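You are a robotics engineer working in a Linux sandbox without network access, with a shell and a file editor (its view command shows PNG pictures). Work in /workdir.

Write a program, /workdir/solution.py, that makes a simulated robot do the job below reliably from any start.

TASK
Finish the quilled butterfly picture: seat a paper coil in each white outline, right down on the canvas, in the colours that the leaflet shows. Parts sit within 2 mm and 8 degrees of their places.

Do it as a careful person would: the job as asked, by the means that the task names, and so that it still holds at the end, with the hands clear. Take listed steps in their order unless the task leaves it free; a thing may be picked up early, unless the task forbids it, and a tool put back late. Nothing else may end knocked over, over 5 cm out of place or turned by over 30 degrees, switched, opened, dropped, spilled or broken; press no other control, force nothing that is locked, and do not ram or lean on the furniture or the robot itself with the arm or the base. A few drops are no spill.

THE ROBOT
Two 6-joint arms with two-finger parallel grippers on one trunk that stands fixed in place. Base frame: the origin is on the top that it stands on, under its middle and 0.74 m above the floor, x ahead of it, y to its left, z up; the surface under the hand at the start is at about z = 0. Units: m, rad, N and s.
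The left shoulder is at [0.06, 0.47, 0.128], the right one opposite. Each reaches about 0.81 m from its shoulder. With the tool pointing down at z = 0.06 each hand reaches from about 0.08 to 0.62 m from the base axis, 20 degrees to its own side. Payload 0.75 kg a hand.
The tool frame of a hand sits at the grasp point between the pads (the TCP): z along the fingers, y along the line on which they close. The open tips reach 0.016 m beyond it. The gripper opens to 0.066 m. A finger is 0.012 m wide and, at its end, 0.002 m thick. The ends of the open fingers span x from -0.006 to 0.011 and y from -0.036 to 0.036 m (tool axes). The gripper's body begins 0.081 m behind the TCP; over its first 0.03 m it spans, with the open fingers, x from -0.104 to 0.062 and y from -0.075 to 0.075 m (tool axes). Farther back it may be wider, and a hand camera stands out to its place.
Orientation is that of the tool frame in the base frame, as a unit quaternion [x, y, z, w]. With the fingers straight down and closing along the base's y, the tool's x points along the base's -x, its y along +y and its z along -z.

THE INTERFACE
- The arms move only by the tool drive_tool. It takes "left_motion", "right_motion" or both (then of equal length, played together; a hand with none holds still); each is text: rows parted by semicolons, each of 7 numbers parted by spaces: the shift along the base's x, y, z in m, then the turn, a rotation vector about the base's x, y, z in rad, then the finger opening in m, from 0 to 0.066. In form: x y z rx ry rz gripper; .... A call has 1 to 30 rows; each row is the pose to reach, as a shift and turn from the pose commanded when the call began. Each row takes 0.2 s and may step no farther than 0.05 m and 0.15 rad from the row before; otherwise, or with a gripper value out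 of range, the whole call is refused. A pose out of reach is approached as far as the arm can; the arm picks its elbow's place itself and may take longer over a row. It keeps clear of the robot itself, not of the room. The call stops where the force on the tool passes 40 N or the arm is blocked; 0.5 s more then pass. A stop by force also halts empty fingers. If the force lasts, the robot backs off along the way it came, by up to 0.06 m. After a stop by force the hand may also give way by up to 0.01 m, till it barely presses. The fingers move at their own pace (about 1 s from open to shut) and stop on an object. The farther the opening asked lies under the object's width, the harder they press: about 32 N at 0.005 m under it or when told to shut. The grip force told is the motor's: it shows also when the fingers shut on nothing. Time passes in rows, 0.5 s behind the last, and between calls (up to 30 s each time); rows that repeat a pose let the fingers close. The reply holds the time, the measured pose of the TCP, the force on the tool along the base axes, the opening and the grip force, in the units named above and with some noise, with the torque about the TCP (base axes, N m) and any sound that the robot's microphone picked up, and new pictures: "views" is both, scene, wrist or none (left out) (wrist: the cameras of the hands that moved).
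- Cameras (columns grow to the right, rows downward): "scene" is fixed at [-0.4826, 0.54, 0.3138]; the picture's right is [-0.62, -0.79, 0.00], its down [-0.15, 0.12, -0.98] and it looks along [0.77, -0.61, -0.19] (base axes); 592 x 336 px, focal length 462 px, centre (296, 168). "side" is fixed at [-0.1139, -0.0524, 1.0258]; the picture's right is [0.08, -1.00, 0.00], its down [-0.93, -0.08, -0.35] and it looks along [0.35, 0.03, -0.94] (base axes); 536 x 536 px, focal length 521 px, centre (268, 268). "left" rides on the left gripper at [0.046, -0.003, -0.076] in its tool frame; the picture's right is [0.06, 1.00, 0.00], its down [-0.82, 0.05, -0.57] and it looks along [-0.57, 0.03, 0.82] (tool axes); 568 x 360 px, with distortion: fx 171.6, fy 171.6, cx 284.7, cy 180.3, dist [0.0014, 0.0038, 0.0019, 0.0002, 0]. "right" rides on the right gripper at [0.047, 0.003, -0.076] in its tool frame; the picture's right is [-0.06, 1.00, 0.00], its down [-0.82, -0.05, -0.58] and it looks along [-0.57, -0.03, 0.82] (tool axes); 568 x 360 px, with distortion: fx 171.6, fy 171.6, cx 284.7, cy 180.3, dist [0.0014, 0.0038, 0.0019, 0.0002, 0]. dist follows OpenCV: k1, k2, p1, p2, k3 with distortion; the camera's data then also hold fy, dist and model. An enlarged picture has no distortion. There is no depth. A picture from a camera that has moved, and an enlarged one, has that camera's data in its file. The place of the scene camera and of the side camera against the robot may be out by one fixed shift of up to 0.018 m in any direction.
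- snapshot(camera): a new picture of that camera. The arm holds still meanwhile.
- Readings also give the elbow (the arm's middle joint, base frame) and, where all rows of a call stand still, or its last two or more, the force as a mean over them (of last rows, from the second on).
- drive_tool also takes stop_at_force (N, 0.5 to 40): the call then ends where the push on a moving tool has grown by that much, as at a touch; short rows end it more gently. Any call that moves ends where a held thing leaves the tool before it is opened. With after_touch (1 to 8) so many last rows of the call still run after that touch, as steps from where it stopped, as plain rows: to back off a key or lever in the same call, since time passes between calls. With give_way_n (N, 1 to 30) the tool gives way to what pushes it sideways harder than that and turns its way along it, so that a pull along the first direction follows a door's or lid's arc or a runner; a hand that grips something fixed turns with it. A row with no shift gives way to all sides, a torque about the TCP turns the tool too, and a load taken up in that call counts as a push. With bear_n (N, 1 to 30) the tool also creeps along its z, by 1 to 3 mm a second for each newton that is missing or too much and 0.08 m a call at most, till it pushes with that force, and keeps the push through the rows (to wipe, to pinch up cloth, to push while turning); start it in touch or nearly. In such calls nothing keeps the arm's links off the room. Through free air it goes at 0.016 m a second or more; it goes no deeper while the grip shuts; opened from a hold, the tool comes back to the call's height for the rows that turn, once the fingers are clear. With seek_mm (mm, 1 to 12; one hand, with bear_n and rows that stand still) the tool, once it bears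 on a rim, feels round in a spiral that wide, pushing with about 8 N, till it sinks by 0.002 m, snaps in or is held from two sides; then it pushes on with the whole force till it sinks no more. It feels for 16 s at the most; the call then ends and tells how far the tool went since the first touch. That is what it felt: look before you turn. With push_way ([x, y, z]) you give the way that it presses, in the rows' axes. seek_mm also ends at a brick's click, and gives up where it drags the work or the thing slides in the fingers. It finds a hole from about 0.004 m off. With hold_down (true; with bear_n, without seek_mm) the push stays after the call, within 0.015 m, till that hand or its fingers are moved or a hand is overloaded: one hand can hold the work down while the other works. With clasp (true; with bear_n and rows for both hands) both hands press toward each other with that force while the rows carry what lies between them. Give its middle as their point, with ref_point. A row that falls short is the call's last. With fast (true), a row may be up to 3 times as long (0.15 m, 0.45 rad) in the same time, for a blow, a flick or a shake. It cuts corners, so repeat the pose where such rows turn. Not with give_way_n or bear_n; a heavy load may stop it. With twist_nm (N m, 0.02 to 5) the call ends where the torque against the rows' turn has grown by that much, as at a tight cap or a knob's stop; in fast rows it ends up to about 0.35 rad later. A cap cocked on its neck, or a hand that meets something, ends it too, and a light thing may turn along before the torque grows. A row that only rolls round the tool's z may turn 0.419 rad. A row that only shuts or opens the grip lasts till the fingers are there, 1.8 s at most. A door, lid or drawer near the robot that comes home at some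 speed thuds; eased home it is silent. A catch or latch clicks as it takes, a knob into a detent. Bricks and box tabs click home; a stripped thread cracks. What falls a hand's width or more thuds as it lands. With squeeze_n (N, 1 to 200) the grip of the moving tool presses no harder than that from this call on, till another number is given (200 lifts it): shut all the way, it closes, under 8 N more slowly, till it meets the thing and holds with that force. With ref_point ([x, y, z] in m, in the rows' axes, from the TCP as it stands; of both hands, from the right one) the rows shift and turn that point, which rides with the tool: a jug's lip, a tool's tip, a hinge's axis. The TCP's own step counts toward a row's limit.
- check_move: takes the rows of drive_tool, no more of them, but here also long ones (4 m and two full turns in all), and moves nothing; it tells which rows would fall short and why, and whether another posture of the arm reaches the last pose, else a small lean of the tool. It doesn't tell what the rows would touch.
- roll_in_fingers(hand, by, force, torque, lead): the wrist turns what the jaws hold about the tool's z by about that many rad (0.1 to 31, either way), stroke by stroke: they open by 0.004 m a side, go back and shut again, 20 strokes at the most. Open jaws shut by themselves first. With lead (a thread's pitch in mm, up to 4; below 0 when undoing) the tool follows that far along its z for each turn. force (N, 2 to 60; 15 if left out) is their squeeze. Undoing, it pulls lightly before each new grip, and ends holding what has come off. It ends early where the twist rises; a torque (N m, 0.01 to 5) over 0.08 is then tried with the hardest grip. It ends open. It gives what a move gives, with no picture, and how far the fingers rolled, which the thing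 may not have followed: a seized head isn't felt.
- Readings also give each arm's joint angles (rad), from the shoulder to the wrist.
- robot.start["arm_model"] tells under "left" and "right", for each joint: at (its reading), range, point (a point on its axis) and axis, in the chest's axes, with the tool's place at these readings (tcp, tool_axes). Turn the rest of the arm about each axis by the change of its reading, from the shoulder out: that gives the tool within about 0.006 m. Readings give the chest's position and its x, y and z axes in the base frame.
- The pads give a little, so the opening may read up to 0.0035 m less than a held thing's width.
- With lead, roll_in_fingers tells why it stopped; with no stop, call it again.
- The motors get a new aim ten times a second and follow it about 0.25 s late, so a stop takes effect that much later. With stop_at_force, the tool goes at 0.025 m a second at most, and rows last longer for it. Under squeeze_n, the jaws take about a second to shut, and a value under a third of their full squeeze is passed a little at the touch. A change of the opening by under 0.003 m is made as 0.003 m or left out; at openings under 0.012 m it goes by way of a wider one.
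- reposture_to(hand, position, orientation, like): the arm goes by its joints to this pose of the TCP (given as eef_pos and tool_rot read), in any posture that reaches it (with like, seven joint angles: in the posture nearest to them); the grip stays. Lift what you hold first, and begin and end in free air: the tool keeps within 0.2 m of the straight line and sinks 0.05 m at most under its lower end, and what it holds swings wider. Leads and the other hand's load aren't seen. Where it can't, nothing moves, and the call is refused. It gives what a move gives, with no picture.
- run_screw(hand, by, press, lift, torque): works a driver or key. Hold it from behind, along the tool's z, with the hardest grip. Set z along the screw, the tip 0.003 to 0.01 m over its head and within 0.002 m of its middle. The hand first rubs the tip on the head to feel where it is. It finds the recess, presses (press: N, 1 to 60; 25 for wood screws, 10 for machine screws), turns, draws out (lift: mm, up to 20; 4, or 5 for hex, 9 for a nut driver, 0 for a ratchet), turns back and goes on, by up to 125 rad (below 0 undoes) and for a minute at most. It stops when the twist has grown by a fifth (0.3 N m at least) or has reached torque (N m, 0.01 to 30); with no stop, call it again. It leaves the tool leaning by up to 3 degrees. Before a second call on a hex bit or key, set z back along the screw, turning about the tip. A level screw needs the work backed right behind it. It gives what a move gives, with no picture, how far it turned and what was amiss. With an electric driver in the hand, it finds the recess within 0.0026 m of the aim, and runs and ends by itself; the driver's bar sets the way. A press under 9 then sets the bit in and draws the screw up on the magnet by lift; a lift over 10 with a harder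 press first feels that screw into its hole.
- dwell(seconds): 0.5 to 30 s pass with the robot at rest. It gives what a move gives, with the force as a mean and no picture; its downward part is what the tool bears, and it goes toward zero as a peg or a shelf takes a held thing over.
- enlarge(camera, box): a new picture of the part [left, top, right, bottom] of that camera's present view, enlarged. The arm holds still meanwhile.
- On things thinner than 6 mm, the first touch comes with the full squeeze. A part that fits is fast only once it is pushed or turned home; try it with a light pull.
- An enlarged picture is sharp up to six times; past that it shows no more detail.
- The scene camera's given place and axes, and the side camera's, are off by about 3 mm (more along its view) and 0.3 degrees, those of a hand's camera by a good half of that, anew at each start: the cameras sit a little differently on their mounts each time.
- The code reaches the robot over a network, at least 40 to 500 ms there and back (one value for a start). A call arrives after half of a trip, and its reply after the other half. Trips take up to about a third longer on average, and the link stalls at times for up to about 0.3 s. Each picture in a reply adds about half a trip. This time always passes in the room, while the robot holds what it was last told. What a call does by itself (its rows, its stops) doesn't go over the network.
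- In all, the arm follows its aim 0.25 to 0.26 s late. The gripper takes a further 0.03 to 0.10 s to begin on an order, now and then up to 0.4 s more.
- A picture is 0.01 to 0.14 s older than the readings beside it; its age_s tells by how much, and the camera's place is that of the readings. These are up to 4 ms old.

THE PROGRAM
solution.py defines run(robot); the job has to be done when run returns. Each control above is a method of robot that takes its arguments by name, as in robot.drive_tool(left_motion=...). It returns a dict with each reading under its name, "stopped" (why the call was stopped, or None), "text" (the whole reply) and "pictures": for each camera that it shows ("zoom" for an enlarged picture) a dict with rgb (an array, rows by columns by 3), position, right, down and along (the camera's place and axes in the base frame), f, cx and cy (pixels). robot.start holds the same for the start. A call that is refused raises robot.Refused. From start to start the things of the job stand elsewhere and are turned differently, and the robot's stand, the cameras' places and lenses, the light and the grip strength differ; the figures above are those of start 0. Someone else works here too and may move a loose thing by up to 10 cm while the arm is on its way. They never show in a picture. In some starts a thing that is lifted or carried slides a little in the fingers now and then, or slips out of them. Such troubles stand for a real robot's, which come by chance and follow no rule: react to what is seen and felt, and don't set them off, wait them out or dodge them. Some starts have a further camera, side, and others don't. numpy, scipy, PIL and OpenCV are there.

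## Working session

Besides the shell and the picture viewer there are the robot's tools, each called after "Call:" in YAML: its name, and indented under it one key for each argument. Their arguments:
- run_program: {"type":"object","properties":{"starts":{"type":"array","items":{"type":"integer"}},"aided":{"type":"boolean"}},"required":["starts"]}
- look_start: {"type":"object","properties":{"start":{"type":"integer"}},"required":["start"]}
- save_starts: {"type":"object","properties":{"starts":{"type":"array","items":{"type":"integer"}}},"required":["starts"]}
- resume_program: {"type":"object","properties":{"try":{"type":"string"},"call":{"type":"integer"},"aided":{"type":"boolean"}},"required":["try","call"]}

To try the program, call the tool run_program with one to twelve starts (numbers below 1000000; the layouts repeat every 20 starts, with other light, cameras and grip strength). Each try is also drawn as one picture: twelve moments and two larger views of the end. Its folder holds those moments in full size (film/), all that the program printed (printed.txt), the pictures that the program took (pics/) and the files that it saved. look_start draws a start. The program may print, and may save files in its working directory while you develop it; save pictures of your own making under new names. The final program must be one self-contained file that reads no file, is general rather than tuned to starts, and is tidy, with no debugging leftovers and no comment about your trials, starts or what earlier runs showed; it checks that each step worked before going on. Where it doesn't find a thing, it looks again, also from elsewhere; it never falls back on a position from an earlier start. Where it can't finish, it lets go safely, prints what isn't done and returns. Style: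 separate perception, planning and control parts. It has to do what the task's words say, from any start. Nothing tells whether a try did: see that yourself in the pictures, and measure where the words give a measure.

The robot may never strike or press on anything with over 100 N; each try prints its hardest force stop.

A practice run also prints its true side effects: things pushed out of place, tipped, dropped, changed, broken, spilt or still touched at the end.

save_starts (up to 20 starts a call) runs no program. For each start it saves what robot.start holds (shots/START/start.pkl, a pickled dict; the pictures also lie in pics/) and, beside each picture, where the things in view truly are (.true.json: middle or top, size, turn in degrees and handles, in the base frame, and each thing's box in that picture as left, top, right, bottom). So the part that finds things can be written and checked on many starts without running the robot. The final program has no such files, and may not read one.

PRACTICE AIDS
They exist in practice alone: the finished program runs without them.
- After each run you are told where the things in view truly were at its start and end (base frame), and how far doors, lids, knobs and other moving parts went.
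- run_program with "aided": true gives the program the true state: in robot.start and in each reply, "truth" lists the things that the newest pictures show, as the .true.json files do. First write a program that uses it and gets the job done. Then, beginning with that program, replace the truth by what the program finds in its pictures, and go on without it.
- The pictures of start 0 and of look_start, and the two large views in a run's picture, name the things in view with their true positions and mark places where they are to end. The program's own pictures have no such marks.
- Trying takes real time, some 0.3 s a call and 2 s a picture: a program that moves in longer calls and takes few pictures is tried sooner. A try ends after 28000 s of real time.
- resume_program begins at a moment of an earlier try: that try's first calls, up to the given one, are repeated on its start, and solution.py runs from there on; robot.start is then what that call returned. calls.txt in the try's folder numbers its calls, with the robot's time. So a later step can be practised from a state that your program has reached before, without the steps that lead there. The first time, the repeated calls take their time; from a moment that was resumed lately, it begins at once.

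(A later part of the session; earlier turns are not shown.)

View /workdir/runs/038_start500006/film.png

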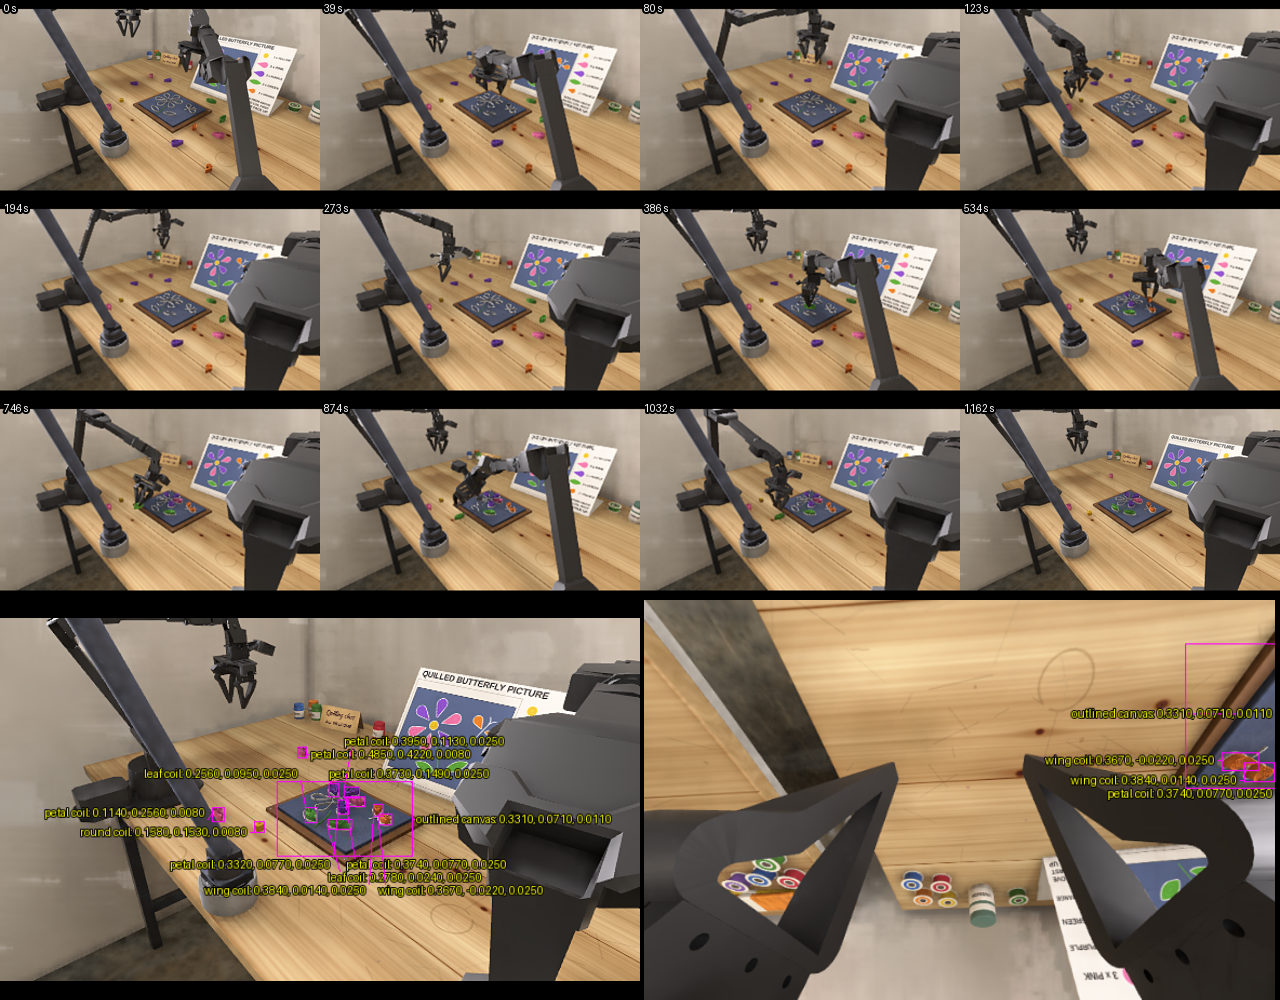

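```bash
cd /workdir; cat solution.py | sed -n 1080,1640p
```

```text
    def strays(self, view):
        """What may be lacking coils in the view, though they do not show their usual shape."""
        strays = [Coil(kind, colour, pose_about(kind, patch.point))
                  for kind, colour in {(outline.kind, outline.colour) for outline in self.lacking()}
                  for patch in self.unknown_patches(view, colour)]
        return [stray for stray in strays if self.losses(stray) < 4]

    def take_in(self, stray, above, aside):
        """Enters a stray, lying flat or toppled, if two close views show a body there. Tells whether they do."""
        patches = [min(self.unknown_patches(view, stray.colour), key=lambda patch: norm(patch.point - stray.middle),
                       default=None) for view in (above, aside)]
        pose = triangulate(stray.kind, *patches) if all(patches) else None
        if pose is None:
            return False
        ground = self.ground(replace(stray, pose=pose).middle)
        if not -5.5 * MM < pose[2, 3] - ground < 2 * COIL_HEIGHT:
            return False
        stray.pose = levelled(pose, ground + STANDING_RISE) if pose[2, 3] - ground < 8 * MM else pose
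        stray.failures = self.losses(stray)
        stray.toppled = not self.locate(aside, stray)
        self.coils.append(stray)
        return True

    def locate(self, view, coil):
        """Updates a loose coil from a close view, and tells whether the view shows it.

        It may have been turned, or have tipped on a wall. Seen too flat for its spiral, it is known by its edges."""
        seen = replace(coil)
        if not follow_coil(view, seen, spreads(8 * MM, 1 * MM, SLIGHT_TILT, 0.19),
                           spreads(0.02, 2 * MM, SLIGHT_TILT, np.pi), spreads(0.012, 5 * MM, 0.37, 0.37)):
            if unit(view.eye - coil.middle)[2] > 0.57:
                return False
            alike = [other.corners() for other in self.coils if other is not coil and other.colour == coil.colour]
            fit = fit_coil(view, coil, spreads(6 * MM, 0.5 * MM, 0.005, 0.15), 6 * MM, alike)
            if fit is None:
                return False
            seen.pose = fit.pose
        if any(norm(other.middle - seen.middle) < 0.012 for other in self.coils if other is not coil):
            return False
        coil.pose = seen.pose if tilt_of(seen.pose) > 0.12 else levelled(seen.pose, seen.middle[2] - COIL_HEIGHT / 2)
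        coil.doubt, coil.toppled = 0.0, False
        return True

    def canvas_in(self, view, expected):
        """The canvas as this view shows it, since it has play in its frame and the calibration is not exact."""
        fit = fit_canvas(view, expected, spreads(1.5 * MM, 1 * MM, 0.004, 0.004), 2.5 * MM, self.tops(), 12)
        return fit.pose if fit else expected

    def check_seat(self, view, canvas, outline, coil):
        """Enters the coil as seated, and tells so, if the view shows it in the outline of a canvas at that pose."""
        goal = canvas @ outline.pose
        seen = replace(coil, pose=goal)
        if not (follow_coil(view, seen, spreads(5 * MM, 3 * MM, SLIGHT_TILT, 0.05)) and looks_seated(view, seen, goal)):
            return False
        outline.coil, coil.pose = coil, self.place_of(outline)
        return True

    def ground(self, point):
        """The height of the table, the frame or the canvas under the point."""
        canvas = self.calibration.canvas
        beyond = (np.abs(carry(inverse(canvas), point)[:2]) - CANVAS_SIZE / 2).max()
        return canvas[2, 3] + (CANVAS_TOP if beyond < 0 else FRAME_TOP if beyond < FRAME_WIDTH else 0.0)

    def fixtures(self):
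        """The canvas and its frame, the back of the table and the leaflet as solids."""
        if not any(self.calibration.sightings.values()):
            return []
        half, outer = CANVAS_SIZE / 2, CANVAS_SIZE / 2 + FRAME_WIDTH
        boxes = [box_corners((-half[0], half[0]), (-half[1], half[1]), (0.0, CANVAS_TOP)),
                 box_corners((-outer[0], outer[0]), (-outer[1], outer[1]), (0.0, FRAME_TOP)), BACK_ROW, BACK_WALL]
        solids = [solid(carry(self.calibration.canvas, box)) for box in boxes]
        return solids + ([] if self.leaflet is None else [solid(carry(self.leaflet, LEAFLET_CORNERS))])

    def free_spots(self, coil):
        """Places on the table or on the bare canvas with room for the coil and the fingers, from the middle out."""
        spots = table_grid((0.1, -0.35), (0.5, 0.35), 0.01, 0.0).reshape(-1, 3)
        local = carry(inverse(self.calibration.canvas), spots)[:, :2]
        beyond = (np.abs(local) - CANVAS_SIZE / 2).max(1)
        walls = norm(local[:, None] - np.vstack([WALLS.points[::4], TRIMMINGS])).min(1)
        radius = 0.05 if coil.toppled else norm(coil.kind.body.points).max() + 4 * MM
        spots[:, 2] = np.where(beyond < 0, CANVAS_TOP, 0.0) + self.calibration.canvas[2, 3] * (beyond < 0)
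        free = np.where(beyond < 0, (walls > radius) & (beyond < -0.02), beyond > FRAME_WIDTH + radius)
        for faces in self.fixtures()[2:]:
            free &= distance_to(faces, spots) > radius + 0.01
        for other in self.coils:
            if other is not coil:
                free &= other.distance(spots + (0, 0, 0.005)) > radius + 0.006
        chosen = []
        for spot in spots[free][np.argsort(norm(spots[free, :2] - (0.27, 0.0)))]:
            if len(chosen) < 24 and all(norm(spot - other) > 0.045 for other in chosen):
                chosen.append(spot)
        return chosen


# ======================================================================================================
# Planning: what is in the way, and which postures are good
# ======================================================================================================

def solid(corners):
    """The faces of the convex hull of the corners, as rows of outward normal and offset."""
    return np.unique(ConvexHull(corners).equations.round(6), axis=0)


def post(foot, top, radius):
    ring = radius * at_height(heading(np.arange(10) * np.pi / 5), 0.0)
    return solid(np.vstack([ring + foot, ring + top]))


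def distance_to(faces, points):
    return (points @ faces[:, :3].T + faces[:, 3]).max(-1)


def along_edges(corners, count):
    """Points on the closed line through the corners."""
    corners = np.array(corners, float)
    return np.linspace(corners, np.roll(corners, -1, 0), count, endpoint=False).reshape(-1, 3)


TRUNK = [post((0, 0, -0.01), (0, 0, 0.085), 0.05), post((0, 0, 0.07), (-0.1, 0, 0.5), 0.028)]
HAND_BODY = np.vstack([
    along_edges([(-0.03, -0.075, -0.081), (0.03, -0.075, -0.081), (0.03, 0.075, -0.081), (-0.03, 0.075, -0.081)], 5),
    along_edges([(-0.104, -0.025, -0.085), (-0.06, -0.025, -0.081),
                 (-0.06, 0.025, -0.081), (-0.104, 0.025, -0.085)], 2),
    box_corners((0.04,), (-0.016, 0.0, 0.016), (-0.066,)), box_corners((0.062,), (-0.016, 0.0, 0.016), (-0.075, -0.11)),
    box_corners((-0.03, 0.03), (-0.075, 0.075), (-0.111,)), box_corners((-0.104,), (-0.025, 0.025), (-0.14,)),
    box_corners((-0.04, 0.04), (-0.04, 0.04), (-0.16, -0.23))])
FINGER = np.vstack([np.linspace((x0, y0, TIP_LENGTH), (x1, y1, -0.058), 7)
                    for x0, x1 in ((-0.005, -0.024), (0.007, 0.026)) for y0, y1 in ((0.0, 0.0), (0.002, 0.034))])
# The robot stops a hand short of its arm's foot: points of the hand, and how near to that foot each may come.
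GUARDED = np.array([(0.002, 0.005, 0.009), (0.001, 0.005, -0.047), (-0.003, 0.065, -0.134), (-0.011, 0.0, -0.148)])
GUARD_DISTANCES = np.array([0.12, 0.144, 0.152, 0.191])
ARM_FOOT_HEIGHT = 0.042
SWING_LIMITS = np.radians([-64.0, 76.2])
FOREARM_RADIUS = 0.04
TRAVEL_HEIGHT = 0.048
NO_WAY = 1e3


class Space:
    """Judges true postures of the arms against what stands on the table."""

    def __init__(self, scene, calibration):
        self.scene, self.calibration = scene, calibration

    def clearance(self, hand, q, opening, spare=None):
        """The least distance of the fingers, and of the rest of the hand and the forearm, from anything."""
        chain = self.calibration.chains[hand]
        tool, joints, _ = chain.frames(q)
        half = np.broadcast_to(opening, q.shape[:-1])[..., None, None] / 2 * (0, 1, 0)
        fingers = carry(tool, np.concatenate([FINGER + half, (FINGER + half) * (1, -1, 1)], -2))
        forearm = np.moveaxis(np.linspace(joints[..., 4, :], joints[..., 2, :], 6)[:4], 0, -2)
        points = np.concatenate([fingers, carry(tool, HAND_BODY), forearm], -2)
        x, y = chain.shoulder[:2]
        mount = [post((x, y, -0.01), (x, y, 0.012), 0.115), post((x, y, 0.0), (x, y, 0.2), 0.068)]
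        distance = points[..., 2].copy()
        for faces in TRUNK + mount + self.scene.fixtures():
            distance = np.minimum(distance, distance_to(faces, points))
        for coil in self.scene.coils:
            if coil is not spare:
                near = norm(points - coil.pose[:3, 3]) < 0.06
                distance[near] = np.minimum(distance[near], coil.distance(points[near]))
        distance[..., -4:] -= FOREARM_RADIUS
        return distance[..., :2 * len(FINGER)].min(-1), distance[..., 2 * len(FINGER):].min(-1)

    def strain(self, hand, q, slack=0.0):
        """A cost that grows toward the joints' limits and toward the stretched elbow and wrist."""
        chain = self.calibration.chains[hand]
        read = q - self.calibration.offsets(hand)
        room = np.minimum(read - chain.limits[:, 0], chain.limits[:, 1] - read)
        room[..., 0] = 8 * np.minimum(read[..., 0] - SWING_LIMITS[0], SWING_LIMITS[1] - read[..., 0]) + 0.08
        room[..., 2] = np.minimum(room[..., 2], read[..., 2] - 0.5)
        room[..., 4] = np.minimum(room[..., 4], read[..., 4] - 0.2)
        return np.where(room.min(-1) > 0.08 - slack, (np.clip(1 - room / 0.35, 0, 1) ** 2).sum(-1), NO_WAY)

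    def crowding(self, hand, q, opening):
        """A cost that grows toward the places at which the robot stops the hand short of the foot of its arm."""
        chain = self.calibration.chains[hand]
        foot = carry(inverse(chain.tool(q - self.calibration.offsets(hand))), [(*chain.shoulder[:2], ARM_FOOT_HEIGHT)])
        foot[..., 1] = np.abs(foot[..., 1])
        points = GUARDED + np.asarray(opening)[..., None, None] / 2 * np.outer((1, 1, 0, 0), (0, 1, 0))
        room = (norm(points - foot) - GUARD_DISTANCES).min(-1)
        return np.where(room > -8 * MM, 12 * np.clip(1 - room / 0.02, 0, None) ** 2, NO_WAY)

    def rate(self, hand, poses, opening, spare=None, margin=0.0, slack=0.0):
        """The posture for each tool pose, and its cost. margin asks for more room, slack for less from the limits."""
        q, reached = self.calibration.chains[hand].solve(poses)
        cost = np.where(reached, self.strain(hand, q, slack) + self.crowding(hand, q, opening), NO_WAY)
        fit = cost < NO_WAY
        fingers, body = self.clearance(hand, q[fit], np.broadcast_to(opening, fit.shape)[fit], spare)
        cost[fit] += np.where((fingers > 1 * MM + margin) & (body > 3 * MM + margin),
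                              4 * np.clip(1 - (body - margin) / 0.02, 0, 1) ** 2, NO_WAY)
        return q, cost

    def sweep(self, hand, first, last, count=10):
        """Postures from first to last, with the tool's height and its distance from the shoulder running evenly."""
        chain = self.calibration.chains[hand]
        q = np.linspace(first, last, count)
        tools = chain.tool(q)
        arms = tools[:, :2, 3] - chain.shoulder[:2]
        tools[:, :2, 3] = chain.shoulder[:2] + unit(arms) * np.linspace(norm(arms[0]), norm(arms[-1]), count)[:, None]
        tools[:, 2, 3] = np.linspace(tools[0, 2, 3], tools[-1, 2, 3], count)
        even, reached = chain.solve(tools, q)
        good = reached.all() and (self.strain(hand, even[1:-1]) < NO_WAY).all()
        return even if good else q

    def route(self, hand, first, last, opening, spare=None):
        """Postures that lead clear of everything from first to last, as well as can be."""
        chain = self.calibration.chains[hand]
        side = np.sign(chain.shoulder[1])
        hub = chain.solve(hand_pose(np.array([0.25, 0.22 * side, 0.13]), 0.0))[0]
        hub[5] = (first[5] + last[5]) / 2

        def lifted(q, height):
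            above, reached = chain.solve(raised(chain.tool(q), height), q)
            return above if reached else q

        ends = np.minimum(*self.clearance(hand, np.array([first, last]), opening, spare))
        wanted, best = min(0.015, ends.min() - 2 * MM), (-np.inf, None)
        for height, via in ((0.0, []), (0.03, []), (0.08, []), (0.0, [hub]), (0.06, [hub])):
            stops = [first] + ([lifted(first, height)] + via + [lifted(last, height)] if height else via) + [last]
            way = np.vstack([self.sweep(hand, a, b, int(np.abs(a - b).max() / 0.12) + 3)[1:]
                             for a, b in zip(stops, stops[1:])])
            clear = np.minimum(*self.clearance(hand, way, opening, spare)).min()
            if clear >= wanted and (self.crowding(hand, way, opening) < NO_WAY).all():
                return way
            best = max(best, (clear, way), key=lambda option: option[0])
        return best[1] if best[0] > 0 else None

    def viewpoints(self, hand, point, distance, yaw=None, lean=0.0, opening=FULL_OPENING, near=None):
        """Postures, best first, from which the hand camera sees the point clear of the fingers."""
        yaws, leans = (grid.ravel() for grid in np.meshgrid(np.arange(-12, 12) * np.pi / 12, np.arange(-3, 9) * 0.15))
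        sight = self.calibration.mount(hand)[:3, 3] + distance * np.array([-np.sin(0.11), 0.0, np.cos(0.11)])
        poses = np.array([hand_pose(point, *turn) for turn in zip(yaws, leans)]) @ rigid(-sight)
        q, cost = self.rate(hand, poses, opening, margin=0.02)
        cost += 6 * (leans - lean) ** 2
        if yaw is not None:
            cost += 2 * wrap(yaws - yaw) ** 2
        if near is not None:
            cost += 0.1 * np.abs(q - near).max(-1)
        return [q[i] for i in np.argsort(cost)[:5] if cost[i] < NO_WAY]


# ======================================================================================================
# Planning: grasps, and which coil goes where
# ======================================================================================================

@dataclass(eq=False)
class Grasp:
    """A way to hold a coil: the tool's pose in the coil's frame, and the opening that clears the coil."""
    grip: np.ndarray
    opening: float
    cost: float


def make_grasp(kind, yaw, lean, tip_height, cost, centred=False):
    """The pads meet the coil where it is widest, or at its middle; the fingers end tip_height over its foot."""
    middle = np.array([kind.centre if centred else 0.0, 0.0, 0.0])
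    grip = hand_pose(middle, yaw, lean) @ rigid((-0.001 - 0.005 * np.sin(lean), 0.0, 3.5 * MM - TIP_LENGTH))
    grip = raised(grip, tip_height - carry(grip, FINGER)[:, 2].min())
    span = 2 * np.abs(carry(inverse(grip), kind.body.corners())[:, 1]).max()
< truncated 19 characters >ip, min(span + 0.013, FULL_OPENING), cost + 5 * lean ** 2)


def seating_grasps(kind):
    """Grasps that leave the lower half of the coil free to enter its outline."""
    leans = (-0.5, -0.4, -0.3, -0.15, 0.0, 0.15, 0.3, 0.4, 0.5)
    across = (0.0, np.pi) if kind.symmetry else np.arange(8) * np.pi / 4
    grasps = [make_grasp(kind, yaw, lean, 8.5 * MM, 0.0) for yaw in across for lean in leans]
    if kind.symmetry:
        lengthwise = (-np.pi / 2, np.pi / 2)
        grasps += [make_grasp(kind, yaw, lean, 8.5 * MM, 5.0, True) for yaw in lengthwise for lean in leans]
    return grasps


def fetching_grasps(kind):
    """Grasps that only have to bring a coil to a better place. Askew ones turn the coil as they close."""
    leans = np.r_[-0.6:0.61:0.15, 0.68:1.01:0.04]
    if not kind.symmetry:
        return [make_grasp(kind, yaw, lean, 5.5 * MM, 0.0) for yaw in np.arange(12) * np.pi / 6 for lean in leans]
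    askew = np.arange(-4, 5) * (0.1 if kind is LEAF else 0.19)
    return ([make_grasp(kind, side + turn, lean, 5.5 * MM, 8 * turn ** 2 * (3 if kind is LEAF else 1))
             for side in (0.0, np.pi) for turn in askew for lean in leans]
            + [make_grasp(kind, side + turn, lean, 5.5 * MM, 3.0 + 20 * turn ** 2, True)
               for side in (-np.pi / 2, np.pi / 2) for turn in (-0.15, 0.0, 0.15) for lean in leans])


def righting_grasps(kind):
    """Grasps across a toppled coil. The high and the narrow ones reach it between other coils."""
    grasps = [make_grasp(kind, yaw, lean, height * MM, 0.5 * (height - 5.5), True)
              for yaw in (0.0, np.pi) for lean in np.arange(-4, 7) * 0.15 for height in (5.5, 9.0, 12.5, 16.0)]
    return grasps + [replace(grasp, opening=COIL_HEIGHT + 8 * MM, cost=grasp.cost + 2) for grasp in grasps]


RIGHTING_GRASPS = {kind: righting_grasps(kind) for kind in KINDS}
SEATING_GRASPS = {kind: seating_grasps(kind) for kind in KINDS}
FETCHING_GRASPS = {kind: fetching_grasps(kind) for kind in KINDS}


@dataclass
class Move:
    """One hand takes a coil and sets it down at the goal, which is an outline or a place on the way to it."""
    cost: float
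    coil: object
    hand: str
    grasp: Grasp
    goal: np.ndarray
    outline: object = None


class Planner:
    RELAY_COST = 2.0

    def __init__(self, scene, space):
        self.scene, self.space = scene, space
        self.setbacks = {hand: [] for hand in HANDS}

    def avoid(self, hand, tool):
        """Makes tool poses like this one, at which something went wrong, cost more from now on."""
        self.setbacks[hand].append(tool)

    def costs(self, hand, grasps, poses, coil, release=False):
        """The cost of each grasp (rows) on the coil at each pose (columns), with room to rise from it."""
        tools = poses[None] @ np.array([grasp.grip for grasp in grasps])[:, None]
        openings = np.array([grasp.opening - release * 0.005 for grasp in grasps])[:, None]
        q, cost = self.space.rate(hand, tools, openings, coil)
        fit = cost < NO_WAY
        if fit.any():
            for tool in self.setbacks[hand]:
                change = offset(tool, tools[fit])
                cost[fit] += 5 * np.exp(-(norm(change[:, :3]) / 0.02) ** 2 - (norm(change[:, 3:]) / 0.3) ** 2)
            tools[..., 2, 3] += np.maximum(TRAVEL_HEIGHT - poses[:, 2, 3], 0.02)
            above, reached = self.space.calibration.chains[hand].solve(tools[fit], q[fit])
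            cost[fit] += np.where(reached, 0.5 * self.space.strain(hand, above), NO_WAY)
        return np.where(cost < NO_WAY / 2, cost, NO_WAY)

    def seatings(self, coil, outline):
        """For each hand, the cost of each seating grasp at the outline and the pose in which it seats the coil."""
        goals = self.scene.place_of(outline) @ coil.kind.equivalents
        grasps = SEATING_GRASPS[coil.kind]
        table = {}
        for hand in HANDS:
            cost = self.costs(hand, grasps, goals, coil, release=True)
            table[hand] = (cost.min(1) + [grasp.cost for grasp in grasps], goals[cost.argmin(1)])
        return table

    def direct_moves(self, coil, outline):
        grasps = SEATING_GRASPS[coil.kind]
        moves = []
        for hand, (seat, goals) in self.seatings(coil, outline).items():
            cost = seat + self.costs(hand, grasps, coil.pose[None], coil)[:, 0]
            moves += [Move(cost[i], coil, hand, grasps[i], goals[i], outline) for i in np.flatnonzero(cost < NO_WAY)]
        return sorted(moves, key=lambda move: move.cost)

    def free_poses(self, coil):
        """Poses at which the coil can be put down; where no place is free, it can stay at its own."""
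        own = (*coil.pose[:2, 3], self.scene.ground(coil.middle))
        return np.array([planar(x, y, yaw, z) for x, y, z in self.scene.free_spots(coil) or [own]
                         for yaw in np.arange(12) * np.pi / 6])

    def relay_moves(self, coil, outline):
        """Moves to a free place from which the coil can be seated, or failing that, to one nearer the middle."""
        poses = self.free_poses(coil)
        onward = 30 + 50 * norm(poses[:, :2, 3] - (0.27, 0.0))
        for hand, (seat, _) in self.seatings(coil, outline).items():
            best = [i for i in np.argsort(seat)[:4] if seat[i] < NO_WAY]
            if best:
                again = self.costs(hand, [SEATING_GRASPS[coil.kind][i] for i in best], poses, coil)
                onward = np.minimum(onward, (again + seat[best, None]).min(0))
        grasps = (RIGHTING_GRASPS if coil.toppled else FETCHING_GRASPS)[coil.kind]
        moves = []
        for hand in HANDS:
            take = self.costs(hand, grasps, coil.pose[None], coil)[:, 0] + [grasp.cost for grasp in grasps]
            best = [i for i in np.argsort(take)[:6] if take[i] < NO_WAY]
            if best:
                cost = self.costs(hand, [grasps[i] for i in best], poses, coil, release=True) + take[best, None]
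                cost += onward + self.RELAY_COST + 10 * poses[:, 2, 3] + norm(poses[:, :2, 3] - coil.pose[:2, 3])
                moves += [Move(row.min(), coil, hand, grasps[i], poses[row.argmin()])
                          for i, row in zip(best, cost) if row.min() < NO_WAY]
        return moves

    def resting_place(self, hand, grasp, coil):
        """A free place near the held coil at which the hand can put it down, or None."""
        poses = self.free_poses(coil)
        cost = self.costs(hand, [grasp], poses, coil, release=True)[0]
        cost += 10 * poses[:, 2, 3] + 5 * norm(poses[:, :2, 3] - coil.pose[:2, 3])
        return poses[cost.argmin()] if cost.min() < NO_WAY else None

    def next_move(self, coils, outlines):
        """Pairs coils with outlines and gives the best move for the pair that is easiest now, or None."""
        direct = {(i, j): [] if coil.toppled else self.direct_moves(coil, outline)
                  for i, coil in enumerate(coils) for j, outline in enumerate(outlines)
                  if outline.takes(coil) and not self.scene.is_covered(outline, coil)}
        costs = np.full((len(coils), len(outlines)), NO_WAY)
        for (i, j), moves in direct.items():
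            costs[i, j] = min(moves[0].cost if moves else NO_WAY, self.RELAY_COST + 1) + 10 * coils[i].failures
        pairs = [pair for pair in zip(*linear_sum_assignment(costs)) if pair in direct]
        for i, j in sorted(pairs, key=lambda pair: costs[pair] - 20 * coils[pair[0]].toppled):
            moves = direct[i, j]
            if not moves or moves[0].cost > self.RELAY_COST:
                moves = moves + self.relay_moves(coils[i], outlines[j])
            if moves:
                return min(moves, key=lambda move: move.cost)
        return None


# ======================================================================================================
# Control: one arm
# ======================================================================================================

def pose_read(reply, hand):
    return rigid(reply[hand + '_eef_pos'], Rotation.from_quat(reply[hand + '_tool_rot']).as_rotvec())


class Arm:
    """Moves one arm by joint angles as its motors read them. The aim is what the motors are told."""
    SAG = np.array([0.0, 3.3, 2.2, 0.0, 0.0, 0.0]) * 1e-3
    PLAY = np.array([2.0, 8.0, 4.0, 2.5, 4.0, 3.0]) * 1e-3
    PLAY_PER_LOAD = np.array([0.0, 1.5, 1.2, 0.0, 0.0, 0.0]) * 1e-3
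    SQUEEZE = 20.0

    def __init__(self, robot, hand, calibration):
        self.robot, self.hand, self.calibration = robot, hand, calibration
        self.chain = calibration.chains[hand]
        self.opening = FULL_OPENING
        self.read(robot.start)
        self.aim, self.adrift = self.q, False
        self.lens = robot.start['pictures'][hand]

    def read(self, reply):
        angles = np.array(reply[self.hand + '_joint angles'])[self.chain.used]
        self.q = self.chain.solve(pose_read(reply, self.hand), angles)[0]
        self.gap = reply[self.hand + '_finger_gap']
        self.reply = reply
        return reply

    @property
    def offsets(self):
        return self.calibration.offsets(self.hand)

    @property
    def tool(self):
        return self.chain.tool(self.q + self.offsets)

    def angles_for(self, pose, near=None):
        return self.chain.solve(pose, (self.q if near is None else near) + self.offsets)[0] - self.offsets

    def lag(self, q, way):
        """How far the aim has to lie beyond q for joints that move that way."""
        load = self.chain.gravity(q)
        return -self.SAG * load + way * (self.PLAY + self.PLAY_PER_LOAD * np.abs(load))

    def reposture(self, aim):
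        """Goes to an aim by the joints; unlike rows, this does not build on the aim before."""
        pose = self.chain.tool(aim)
        like = np.zeros(self.chain.count)
        like[self.chain.used] = aim
        self.read(self.robot.reposture_to(hand=self.hand, position=pose[:3, 3].tolist(), like=like.tolist(),
                                          orientation=Rotation.from_matrix(pose[:3, :3]).as_quat().tolist()))
        self.aim = aim

    def regain_aim(self):
        """After a call that was cut short the aim is not known exactly, until a reposture sets it anew."""
        self.aim = self.q + self.lag(self.q, 0)
        with suppress(self.robot.Refused):
            self.reposture(self.aim)
            self.adrift = False

    def play(self, aims, opening=None, **options):
        """Runs through the aims, one row each, and tells whether it got to the last."""
        self.opening = self.opening if opening is None else opening
        aims, cut = np.array(aims), False
        while len(aims) and not cut:
            rows = offset(self.chain.tool(self.aim), self.chain.tool(aims[:30]))
            rows = rows[:max(1, np.argmax(np.r_[norm(rows[:, 3:]) > 2.0, True]))]
            text = ';'.join(' '.join('%.5f' % value for value in (*row, self.opening)) for row in rows)
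            self.read(self.robot.drive_tool(**{self.hand + '_motion': text}, views='none', **options))
            self.aim, aims = aims[len(rows) - 1], aims[len(rows):]
            cut = bool(self.reply['stopped']) or 'out of reach' in self.reply['text']
        self.adrift = self.adrift or cut
        if self.adrift:
            self.regain_aim()
        return not cut

    def rows_to(self, aims, step=0.04):
        """The way through the aims, cut into rows that are short enough."""
        rows, last = [], self.aim
        for aim in aims:
            tools = self.chain.tool(np.linspace(last, aim, 9))
            way = offset(tools[:-1], tools[1:])
            count = int(8 * max(norm(way[:, :3]).max() / step, norm(way[:, 3:]).max() / 0.12)) + 1
            rows += list(np.linspace(last, aim, count + 1)[1:])
            last = aim
        return rows

    def follow(self, postures, step=0.04, opening=None, **options):
        """Runs through the postures, with sag and play allowed for."""
        postures = np.array(postures)
        ways = np.clip(np.diff(np.vstack([self.q, postures]), axis=0) / 0.004, -1, 1)
        return self.play(self.rows_to(postures + self.lag(postures, ways), step), opening, **options)

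    def go(self, goal, **options):
        """Takes the tool along a short straight line."""
        tool, postures = self.tool, [self.q]
        for part in (1 / 3, 2 / 3, 1.0):
            postures.append(self.angles_for(nudged(tool, part * offset(tool, goal), tool[:3, 3]), postures[-1]))
        return self.follow(postures[1:], **options)

    def shift(self, step):
        """Shifts the aim without turning it. The joints follow this most truly where they keep their direction."""
        parts = np.linspace(0, 1, int(norm(step) / 0.005) + 2)[1:]
        poses = np.array([rigid(part * step) for part in parts]) @ self.chain.tool(self.aim)
        return self.play(self.chain.solve(poses, self.aim)[0])

    def rise(self, height):
        return self.go(raised(self.tool, height))

    def grip(self, opening):
        self.play([self.aim] * 2, opening, squeeze_n=self.SQUEEZE)

    def look(self, point, width):
        """A view of the point that is about that wide there."""
        local = carry(inverse(self.tool @ self.calibration.mount(self.hand)), point)
        scale, whole = self.lens['f'] / max(local[2], 0.02), np.flip(self.lens['rgb'].shape[:2])
        size = whole * np.clip(scale * width / whole[0], 1 / 6, 1.0)
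        corner = np.clip((self.lens['cx'], self.lens['cy']) + scale * local[:2] - size / 2, 0, whole - size)
        box = np.round(np.r_[corner, corner + size]).astype(int).tolist()
        picture = self.robot.enlarge(camera=self.hand, box=box)['pictures']['zoom']
        return self.calibration.view(self.hand, picture, self.q, self.gap)


# ======================================================================================================
# Control: both arms, and looking round
# ======================================================================================================

SIDES = {'left': 1, 'right': -1}
# Distance, turn toward the arm's own side and lean of the views on which an arm is calibrated.
CALIBRATION_VIEWS = ((0.3, 0.0, 0.0), (0.2, -0.9, 0.0), (0.17, -2.0, 0.0), (0.17, -1.4, 0.45), (0.17, -0.3, 0.4),
                     (0.16, 0.8, 0.0))


class Unfinished(Exception):
    """The job cannot go on."""


def hand_for(point):
    return 'left' if point[1] > 0 else 'right'


class Bench:
    """Moves the arms about the table, one at a time, and finds out what stands where."""
    MOST_SEARCH_VIEWS = 120

    def __init__(self, robot):
        start = robot.start
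        self.calibration = Calibration(
            {hand: Chain(start, hand) for hand in HANDS},
            {hand: inverse(pose_read(start, hand)) @ camera_pose(start['pictures'][hand]) for hand in HANDS})
        self.scene = Scene(self.calibration)
        self.space = Space(self.scene, self.calibration)
        self.arms = {hand: Arm(robot, hand, self.calibration) for hand in HANDS}
        self.active = None
```

```bash
cd /workdir; cat src/f_job.py; cat src/dev.py; cat off.py; cat /tmp/m.py; cat build.sh
```

```text
# ======================================================================================================
# Control: both arms, and looking round
# ======================================================================================================

SIDES = {'left': 1, 'right': -1}
# Distance, turn toward the arm's own side and lean of the views on which an arm is calibrated.
CALIBRATION_VIEWS = ((0.3, 0.0, 0.0), (0.2, -0.9, 0.0), (0.17, -2.0, 0.0), (0.17, -1.4, 0.45), (0.17, -0.3, 0.4),
                     (0.16, 0.8, 0.0))


class Unfinished(Exception):
    """The job cannot go on."""


def hand_for(point):
    return 'left' if point[1] > 0 else 'right'


class Bench:
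    """Moves the arms about the table, one at a time, and finds out what stands where."""
    MOST_SEARCH_VIEWS = 120

    def __init__(self, robot):
        start = robot.start
        self.calibration = Calibration(
            {hand: Chain(start, hand) for hand in HANDS},
            {hand: inverse(pose_read(start, hand)) @ camera_pose(start['pictures'][hand]) for hand in HANDS})
        self.scene = Scene(self.calibration)
        self.space = Space(self.scene, self.calibration)
        self.arms = {hand: Arm(robot, hand, self.calibration) for hand in HANDS}
        self.active = None
        self.views_left = self.MOST_SEARCH_VIEWS

    def rest(self, arm):
        return arm.chain.solve(hand_pose(np.array([0.28, 0.42 * SIDES[arm.hand], 0.21]), 0.0))[0]

    def clear_the_middle(self):
        for arm in self.arms.values():
            arm.reposture(self.rest(arm))

    def park(self):
        if self.active:
            self.travel(self.active, self.rest(self.active), FULL_OPENING)
        self.active = None

    def use(self, hand):
        if self.active is not self.arms[hand]:
            self.park()
        self.active = self.arms[hand]
        return self.active

    def travel(self, arm, q, opening=None, spare=None):
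        """Takes the arm to the true posture by a clear way, and tells whether it got there."""
        way = self.space.route(arm.hand, arm.q + arm.offsets, q, arm.opening, spare)
        if way is None:
            return False
        return arm.follow(way - arm.offsets, opening=opening)

    def look_at(self, hand, point, distance, width, yaw=None, lean=0.0):
        """A view of the point from that distance, or None if the hand cannot get to one."""
        arm, point = self.use(hand), np.array(point, float)
        for q in self.space.viewpoints(hand, point, distance, yaw, lean, near=arm.q)[:2]:
            if self.travel(arm, q, FULL_OPENING):
                return arm.look(point, width)
        return None

    def find_canvas(self):
        """Looks along the middle of the table until most of the pattern is in one view."""
        for hand, x in ((hand, x) for x in (0.26, 0.18, 0.36) for hand in HANDS):
            point = np.array([x, 0.0, CANVAS_TOP])
            for _ in range(2):
                view = self.look_at(hand, point, 0.35, 0.6, 0.0)
                fit = view and sight_canvas(view, None)
                if not fit:
                    break
                if fit.share > 0.93 and view.shows(carry(fit.pose, at_height(WALLS.points, WALL_TOP))).mean() > 0.7:
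                    self.calibration.add(view, fit)
                    return
                point = carry(fit.pose, (0.0, 0.0, CANVAS_TOP))
        raise Unfinished('the canvas was not found')

    def find_leaflet(self):
        """Reads the colours off the leaflet behind the canvas, and gives the view that showed it."""
        for hand, distance in ((hand, distance) for distance in (0.5, 0.56) for hand in HANDS):
            if not self.calibration.sightings[hand]:
                self.sight(hand, *CALIBRATION_VIEWS[0])
            point = self.calibration.canvas[:3, 3] + (0.31, 0.03, 0.12)
            for _ in range(3):
                view = self.look_at(hand, point, distance, 0.9, -0.5 * SIDES[hand], 0.7)
                border = blue_print(view, self.calibration.canvas) if view else None
                if border is None:
                    break
                reading = read_leaflet(view, border)
                if reading:
                    self.scene.leaflet = reading[0]
                    for outline, colour in zip(self.scene.outlines, reading[1]):
                        outline.colour = colour
                    return view
                point = view.cast((border.min(0) + border.max(0)) / 2, point[2])
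        raise Unfinished('the leaflet could not be read')

    def sight(self, hand, distance, turn, lean):
        """Adds a view of the canvas to the calibration, and tells whether it was a good one."""
        point = self.calibration.canvas[:3, 3] + (0.0, 0.02 * SIDES[hand], CANVAS_TOP)
        view = self.look_at(hand, point, distance, 1.55 * distance, turn * SIDES[hand], lean)
        fit = view and sight_canvas(view, self.calibration.canvas)
        if not fit or fit.share < 0.9:
            return False
        self.calibration.add(view, fit)
        return True

    def calibrate(self, hand):
        good = 0
        for stance in 2 * CALIBRATION_VIEWS:
            good += self.sight(hand, *stance)
            if good == len(CALIBRATION_VIEWS):
                break
        if good < 3:
            raise Unfinished('the %s arm could not be calibrated' % hand)

    def survey(self, hand):
        """Views of the hand's half of the table."""
        views = [self.look_at(hand, (x, y * SIDES[hand], 0.0), 0.32, 0.66, 0.0)
                 for x, y in ((0.42, 0.25), (0.28, 0.25), (0.14, 0.25), (0.0, 0.2))]
        return [view for view in views if view]

    def prepare(self):
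        """Finds the canvas, reads the leaflet, calibrates both arms and looks for the coils."""
        self.clear_the_middle()
        self.find_canvas()
        leaflet_view, views = self.find_leaflet(), []
        for hand in sorted(HANDS, key=lambda hand: hand != leaflet_view.hand):
            self.calibrate(hand)
            view = self.calibration.renew(leaflet_view)
            self.scene.leaflet = fit_leaflet(view, print_corners(view, blue_print(view, self.calibration.canvas)))
            views += self.survey(hand)
        for view in views:
            self.scene.update(self.calibration.renew(view))

    def close_up(self, point, lean=0.45):
        """A close view of the point, by the hand in use if it can get one; else None."""
        first = self.active.hand if self.active else hand_for(point)
        hands = sorted(HANDS, key=lambda hand: hand != first)
        return next(filter(None, (self.look_at(hand, point, 0.16, 0.2, lean=lean) for hand in hands)), None)

    def find_again(self, coil):
        """Updates a loose coil from a close view, and tells whether it is there."""
        view = self.close_up(coil.middle)
        return view is not None and self.scene.locate(view, coil)

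    def examine(self, stray):
        STAT.append('x')  #D
        self.views_left -= 2
        views = [self.close_up(stray.middle, lean) for lean in (-0.1, 0.6)]
        if not (all(views) and self.scene.take_in(stray, *views)):
            self.scene.lose(stray)

    def look_round(self, point, turn=0.0):
        """Takes in what lies round the point."""
        hand = hand_for(point)
        view = self.look_at(hand, (*point[:2], 0.0), 0.28, 0.5, turn * SIDES[hand])
        if view:
            self.scene.update(view)
            for stray in sorted(self.scene.strays(view), key=lambda stray: norm(stray.middle[:2] - point[:2])):
                if any(outline.takes(stray) for outline in self.scene.lacking()):
                    self.examine(stray)

    def search(self, near=None):
        """Looks again, first round the point and then everywhere, until a coil is known for each open outline."""
        stops = []
        if near is not None:
            stops += [(near + (shift, 0.0, 0.0), 0.0) for shift in (0.0, -0.1, 0.1)]
        for turn in (-0.6, 0.5):
            stops += [((x, y * side, 0.0), turn) for side in (1, -1) for y in (0.12, 0.38)
                      for x in (0.0, 0.13, 0.26, 0.39, 0.52)]
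        for place, turn in stops:
            if self.scene.lacking() and self.views_left > 0 and self.scene.is_on_table(place):
                STAT.append('s')  #D
                self.views_left -= 1
                self.look_round(place, turn)

    def recheck(self):
        """Looks closely at each loose coil, and forgets those that aren't there."""
        for coil in self.scene.loose():
            if not self.find_again(coil):
                self.scene.lose(coil)


# ---- development wrapper ----
import pickle as _pickle, traceback as _tb
np.set_printoptions(precision=2, suppress=True, linewidth=200)
U=np.array([1e3,1e3,1e3,57.3,57.3,57.3])
def show(T): return np.r_[T[:3,3]*1e3,np.degrees(turn_of(T))]
_LOG = []
STAT = []
def note(tag, **kw): _LOG.append(dict(tag=tag, **kw))
def ncall(): return sum('kw' in e for e in _LOG)
class _Logged:
    def __init__(s, robot): s._r = robot; s.start = robot.start; s.Refused = robot.Refused; _LOG.append(dict(tag='start', r=robot.start))
    def __getattr__(s, name):
        f = getattr(s._r, name)
        def call(**kw):
            r = f(**kw); _LOG.append(dict(tag=name, kw=kw, r=r)); return r
        return call
_look=Arm.look
def _look2(s,point,width):
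    v=_look(s,point,width);note('look',h=s.hand,point=point,width=width,values=s.calibration.values.copy(),gains=dict(s.calibration.gains),q=v.q,gap=s.gap);return v
Arm.look=_look2
_play=Arm.play
def _play2(s,aims,*a,**k):
    q0,aim0=s.q,s.aim;ok=_play(s,aims,*a,**k);note('play',h=s.hand,q0=q0,aim0=aim0,aims=np.array(aims),q=s.q,aim=s.aim,ok=ok,opts=k);return ok
Arm.play=_play2
_run = run
def run(robot):
    import sys,contextlib
    f=open('trace.txt','w')
    try:
        with contextlib.redirect_stdout(f): _run(_Logged(robot))
    finally:
        f.write('# '+' '.join(STAT)+' || %d calls\n'%ncall());f.close();print(''.join(l for l in open('trace.txt') if l.startswith(('#','Not done'))))
        _pickle.dump(_LOG, open('log.pkl', 'wb'))
import pickle,sys,time,json,glob,os
SRC=[f for f in('a_base','b_see','c_coil','c0_spiral','c1_leaflet','c2_scene','d_plan','e_arm') if os.path.exists(f'/workdir/src/{f}.py')]
exec('from builtins import *\n'+''.join(open('/workdir/src/'+f+'.py').read() for f in SRC))
np.set_printoptions(precision=3,suppress=True,linewidth=200)
U=np.array([1e3,1e3,1e3,57.3,57.3,57.3])
KN={'round coil':ROUND,'petal coil':PETAL,'wing coil':WING,'leaf coil':LEAF}
def load(run):
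    L=pickle.load(open(f'/workdir/runs/{run}/log.pkl','rb'));st=L[0]['r']
    cal=Calibration({h:Chain(st,h) for h in HANDS},{h:inverse(pose_read(st,h))@camera_pose(st['pictures'][h]) for h in HANDS})
    pics=[];last={h:st for h in HANDS};n=0
    for e in L[1:]:
        if e['tag']=='cal': cal.values=e['values']
        if 'kw' in e:
            n+=1
            for h in HANDS:
                if h+'_eef_pos' in e['r']: last[h]=e['r']
            if e['tag']=='enlarge':
                h=e['kw']['camera'];r=last[h]
                pics.append(dict(n=n,h=h,pic=e['r']['pictures']['zoom'],q=np.array(r[h+'_joint angles'])[cal.chains[h].used],gap=r[h+'_finger_gap'],what='cal',truth=e['r'].get('truth'),box=e['kw']['box']))
        if e['tag']=='view': pics[-1]['what']=e['what']
    return L,st,cal,pics
def mk(cal,p): return cal.view(p['h'],p['pic'],p['q'],p['gap'])
def save(name,ims,cols=3,scale=1):
    h=max(i.shape[0] for i in ims);w=max(i.shape[1] for i in ims);rows=-(-len(ims)//cols)
    out=np.zeros((rows*h,cols*w,3),np.uint8)
    for k,i in enumerate(ims):
        i=np.clip(i,0,255).astype(np.uint8)
        if i.ndim==2:i=np.dstack([i]*3)
        out[k//cols*h:k//cols*h+i.shape[0],k%cols*w:k%cols*w+i.shape[1]]=i
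    cv2.imwrite(f'/workdir/v/{name}.png',cv2.resize(out,None,fx=scale,fy=scale,interpolation=cv2.INTER_AREA if scale<1 else cv2.INTER_CUBIC)[...,::-1])
def recal(run,verbose=False):
    L,st,cal,pics=load(run)
    f=f'/tmp/cal_{run}.pkl'
    if os.path.exists(f) and not verbose:
        cal.values,cal.gains=pickle.load(open(f,'rb'));return L,st,cal,pics
    c=cal.values[24:28].copy();cal.values=cal.values*0;cal.values[24:28]=c
    for p in pics:
        if p['what']=='cal':
            v=mk(cal,p);fit=sight_canvas(v,cal.canvas)
            if verbose: print(run,p['h'],fit and (fit.visible,round(fit.share,2)))
            if fit and fit.share>.9: cal.add(v,fit)
    pickle.dump((cal.values,cal.gains),open(f,'wb'))
    return L,st,cal,pics
def true_pose(t):
    k=KN[t['name']];return planar(*t['centre'][:2],np.radians(t['yaw']+180))@rigid((-k.centre,0,0))
def true_leaflet(T):
    l=[t for t in T if t['name']=='leaflet'][0];return planar(*l['centre'][:2],np.radians(l['yaw']))@rigid((0,-.0965,0))
def draw(v,coils,col=(0,255,255)):
    im=np.clip(v.rgb,0,255).astype(np.uint8).copy()
    for c in coils:
        e,_=c.kind.body.silhouette(carry(inverse(c.pose),v.eye))
        for p in v.project(carry(c.pose,e)): cv2.circle(im,(int(round(p[0])),int(round(p[1]))),1 if v.pixel_size(c.middle)<.0005 else 0,col,-1)
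    return im
WANT={(ROUND,'yellow'),(PETAL,'pink'),(PETAL,'purple'),(WING,'orange'),(LEAF,'green')}
def looks(run):
    """views as the program saw them, by call number"""
    L=pickle.load(open(f'/workdir/runs/{run}/log.pkl','rb'));st=L[0]['r']
    cal=Calibration({h:Chain(st,h) for h in HANDS},{h:inverse(pose_read(st,h))@camera_pose(st['pictures'][h]) for h in HANDS})
    out={};n=0
    for e in L[1:]:
        if 'kw' in e:
            n+=1
            if e['tag']=='enlarge': pic=e['r']['pictures']['zoom']
        if e['tag']=='look':
            cal.values,cal.gains=e['values'],e['gains'];v=cal.view(e['h'],pic,e['q'],e['gap']);v.canvas=cal.canvas;v.width=e['width'];v.point=e['point'];out[n]=v
    cal.sightings={'left':[1]}
    return L,cal,out
exec(open('/workdir/off.py').read())
run=sys.argv[1];f=f'/tmp/V_{run}.pkl'
if not os.path.exists(f):
    L,cal,V=looks(run);pickle.dump(({n:(v.rgb.clip(0,255).astype(np.uint8),v.hand,v.width) for n,v in V.items()}),open(f,'wb'))
V=pickle.load(open(f,'rb'))
ns=[n for a in sys.argv[2:] for n in (range(int(a.split('-')[0]),int(a.split('-')[-1])+1)) if n in V]
ims=[]
for n in ns:
    im=V[n][0].copy();cv2.putText(im,str(n),(5,30),0,1,(255,0,0),2);ims.append(im)
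save('a',ims,4,.6)
#!/bin/sh
# ./build.sh [extra files]  -> development build;  ./build.sh final -> clean build
cd /workdir
P="src/a_base.py src/b_see.py src/c_coil.py src/c0_spiral.py src/c1_leaflet.py src/c2_scene.py src/d_plan.py src/e_arm.py src/f_job.py src/g_work.py"
if [ "$1" = final ]; then cat $P | grep -v '#D$' > solution.py; else cat $P "$@" src/dev.py > solution.py; fi
python3 -m py_compile solution.py
```

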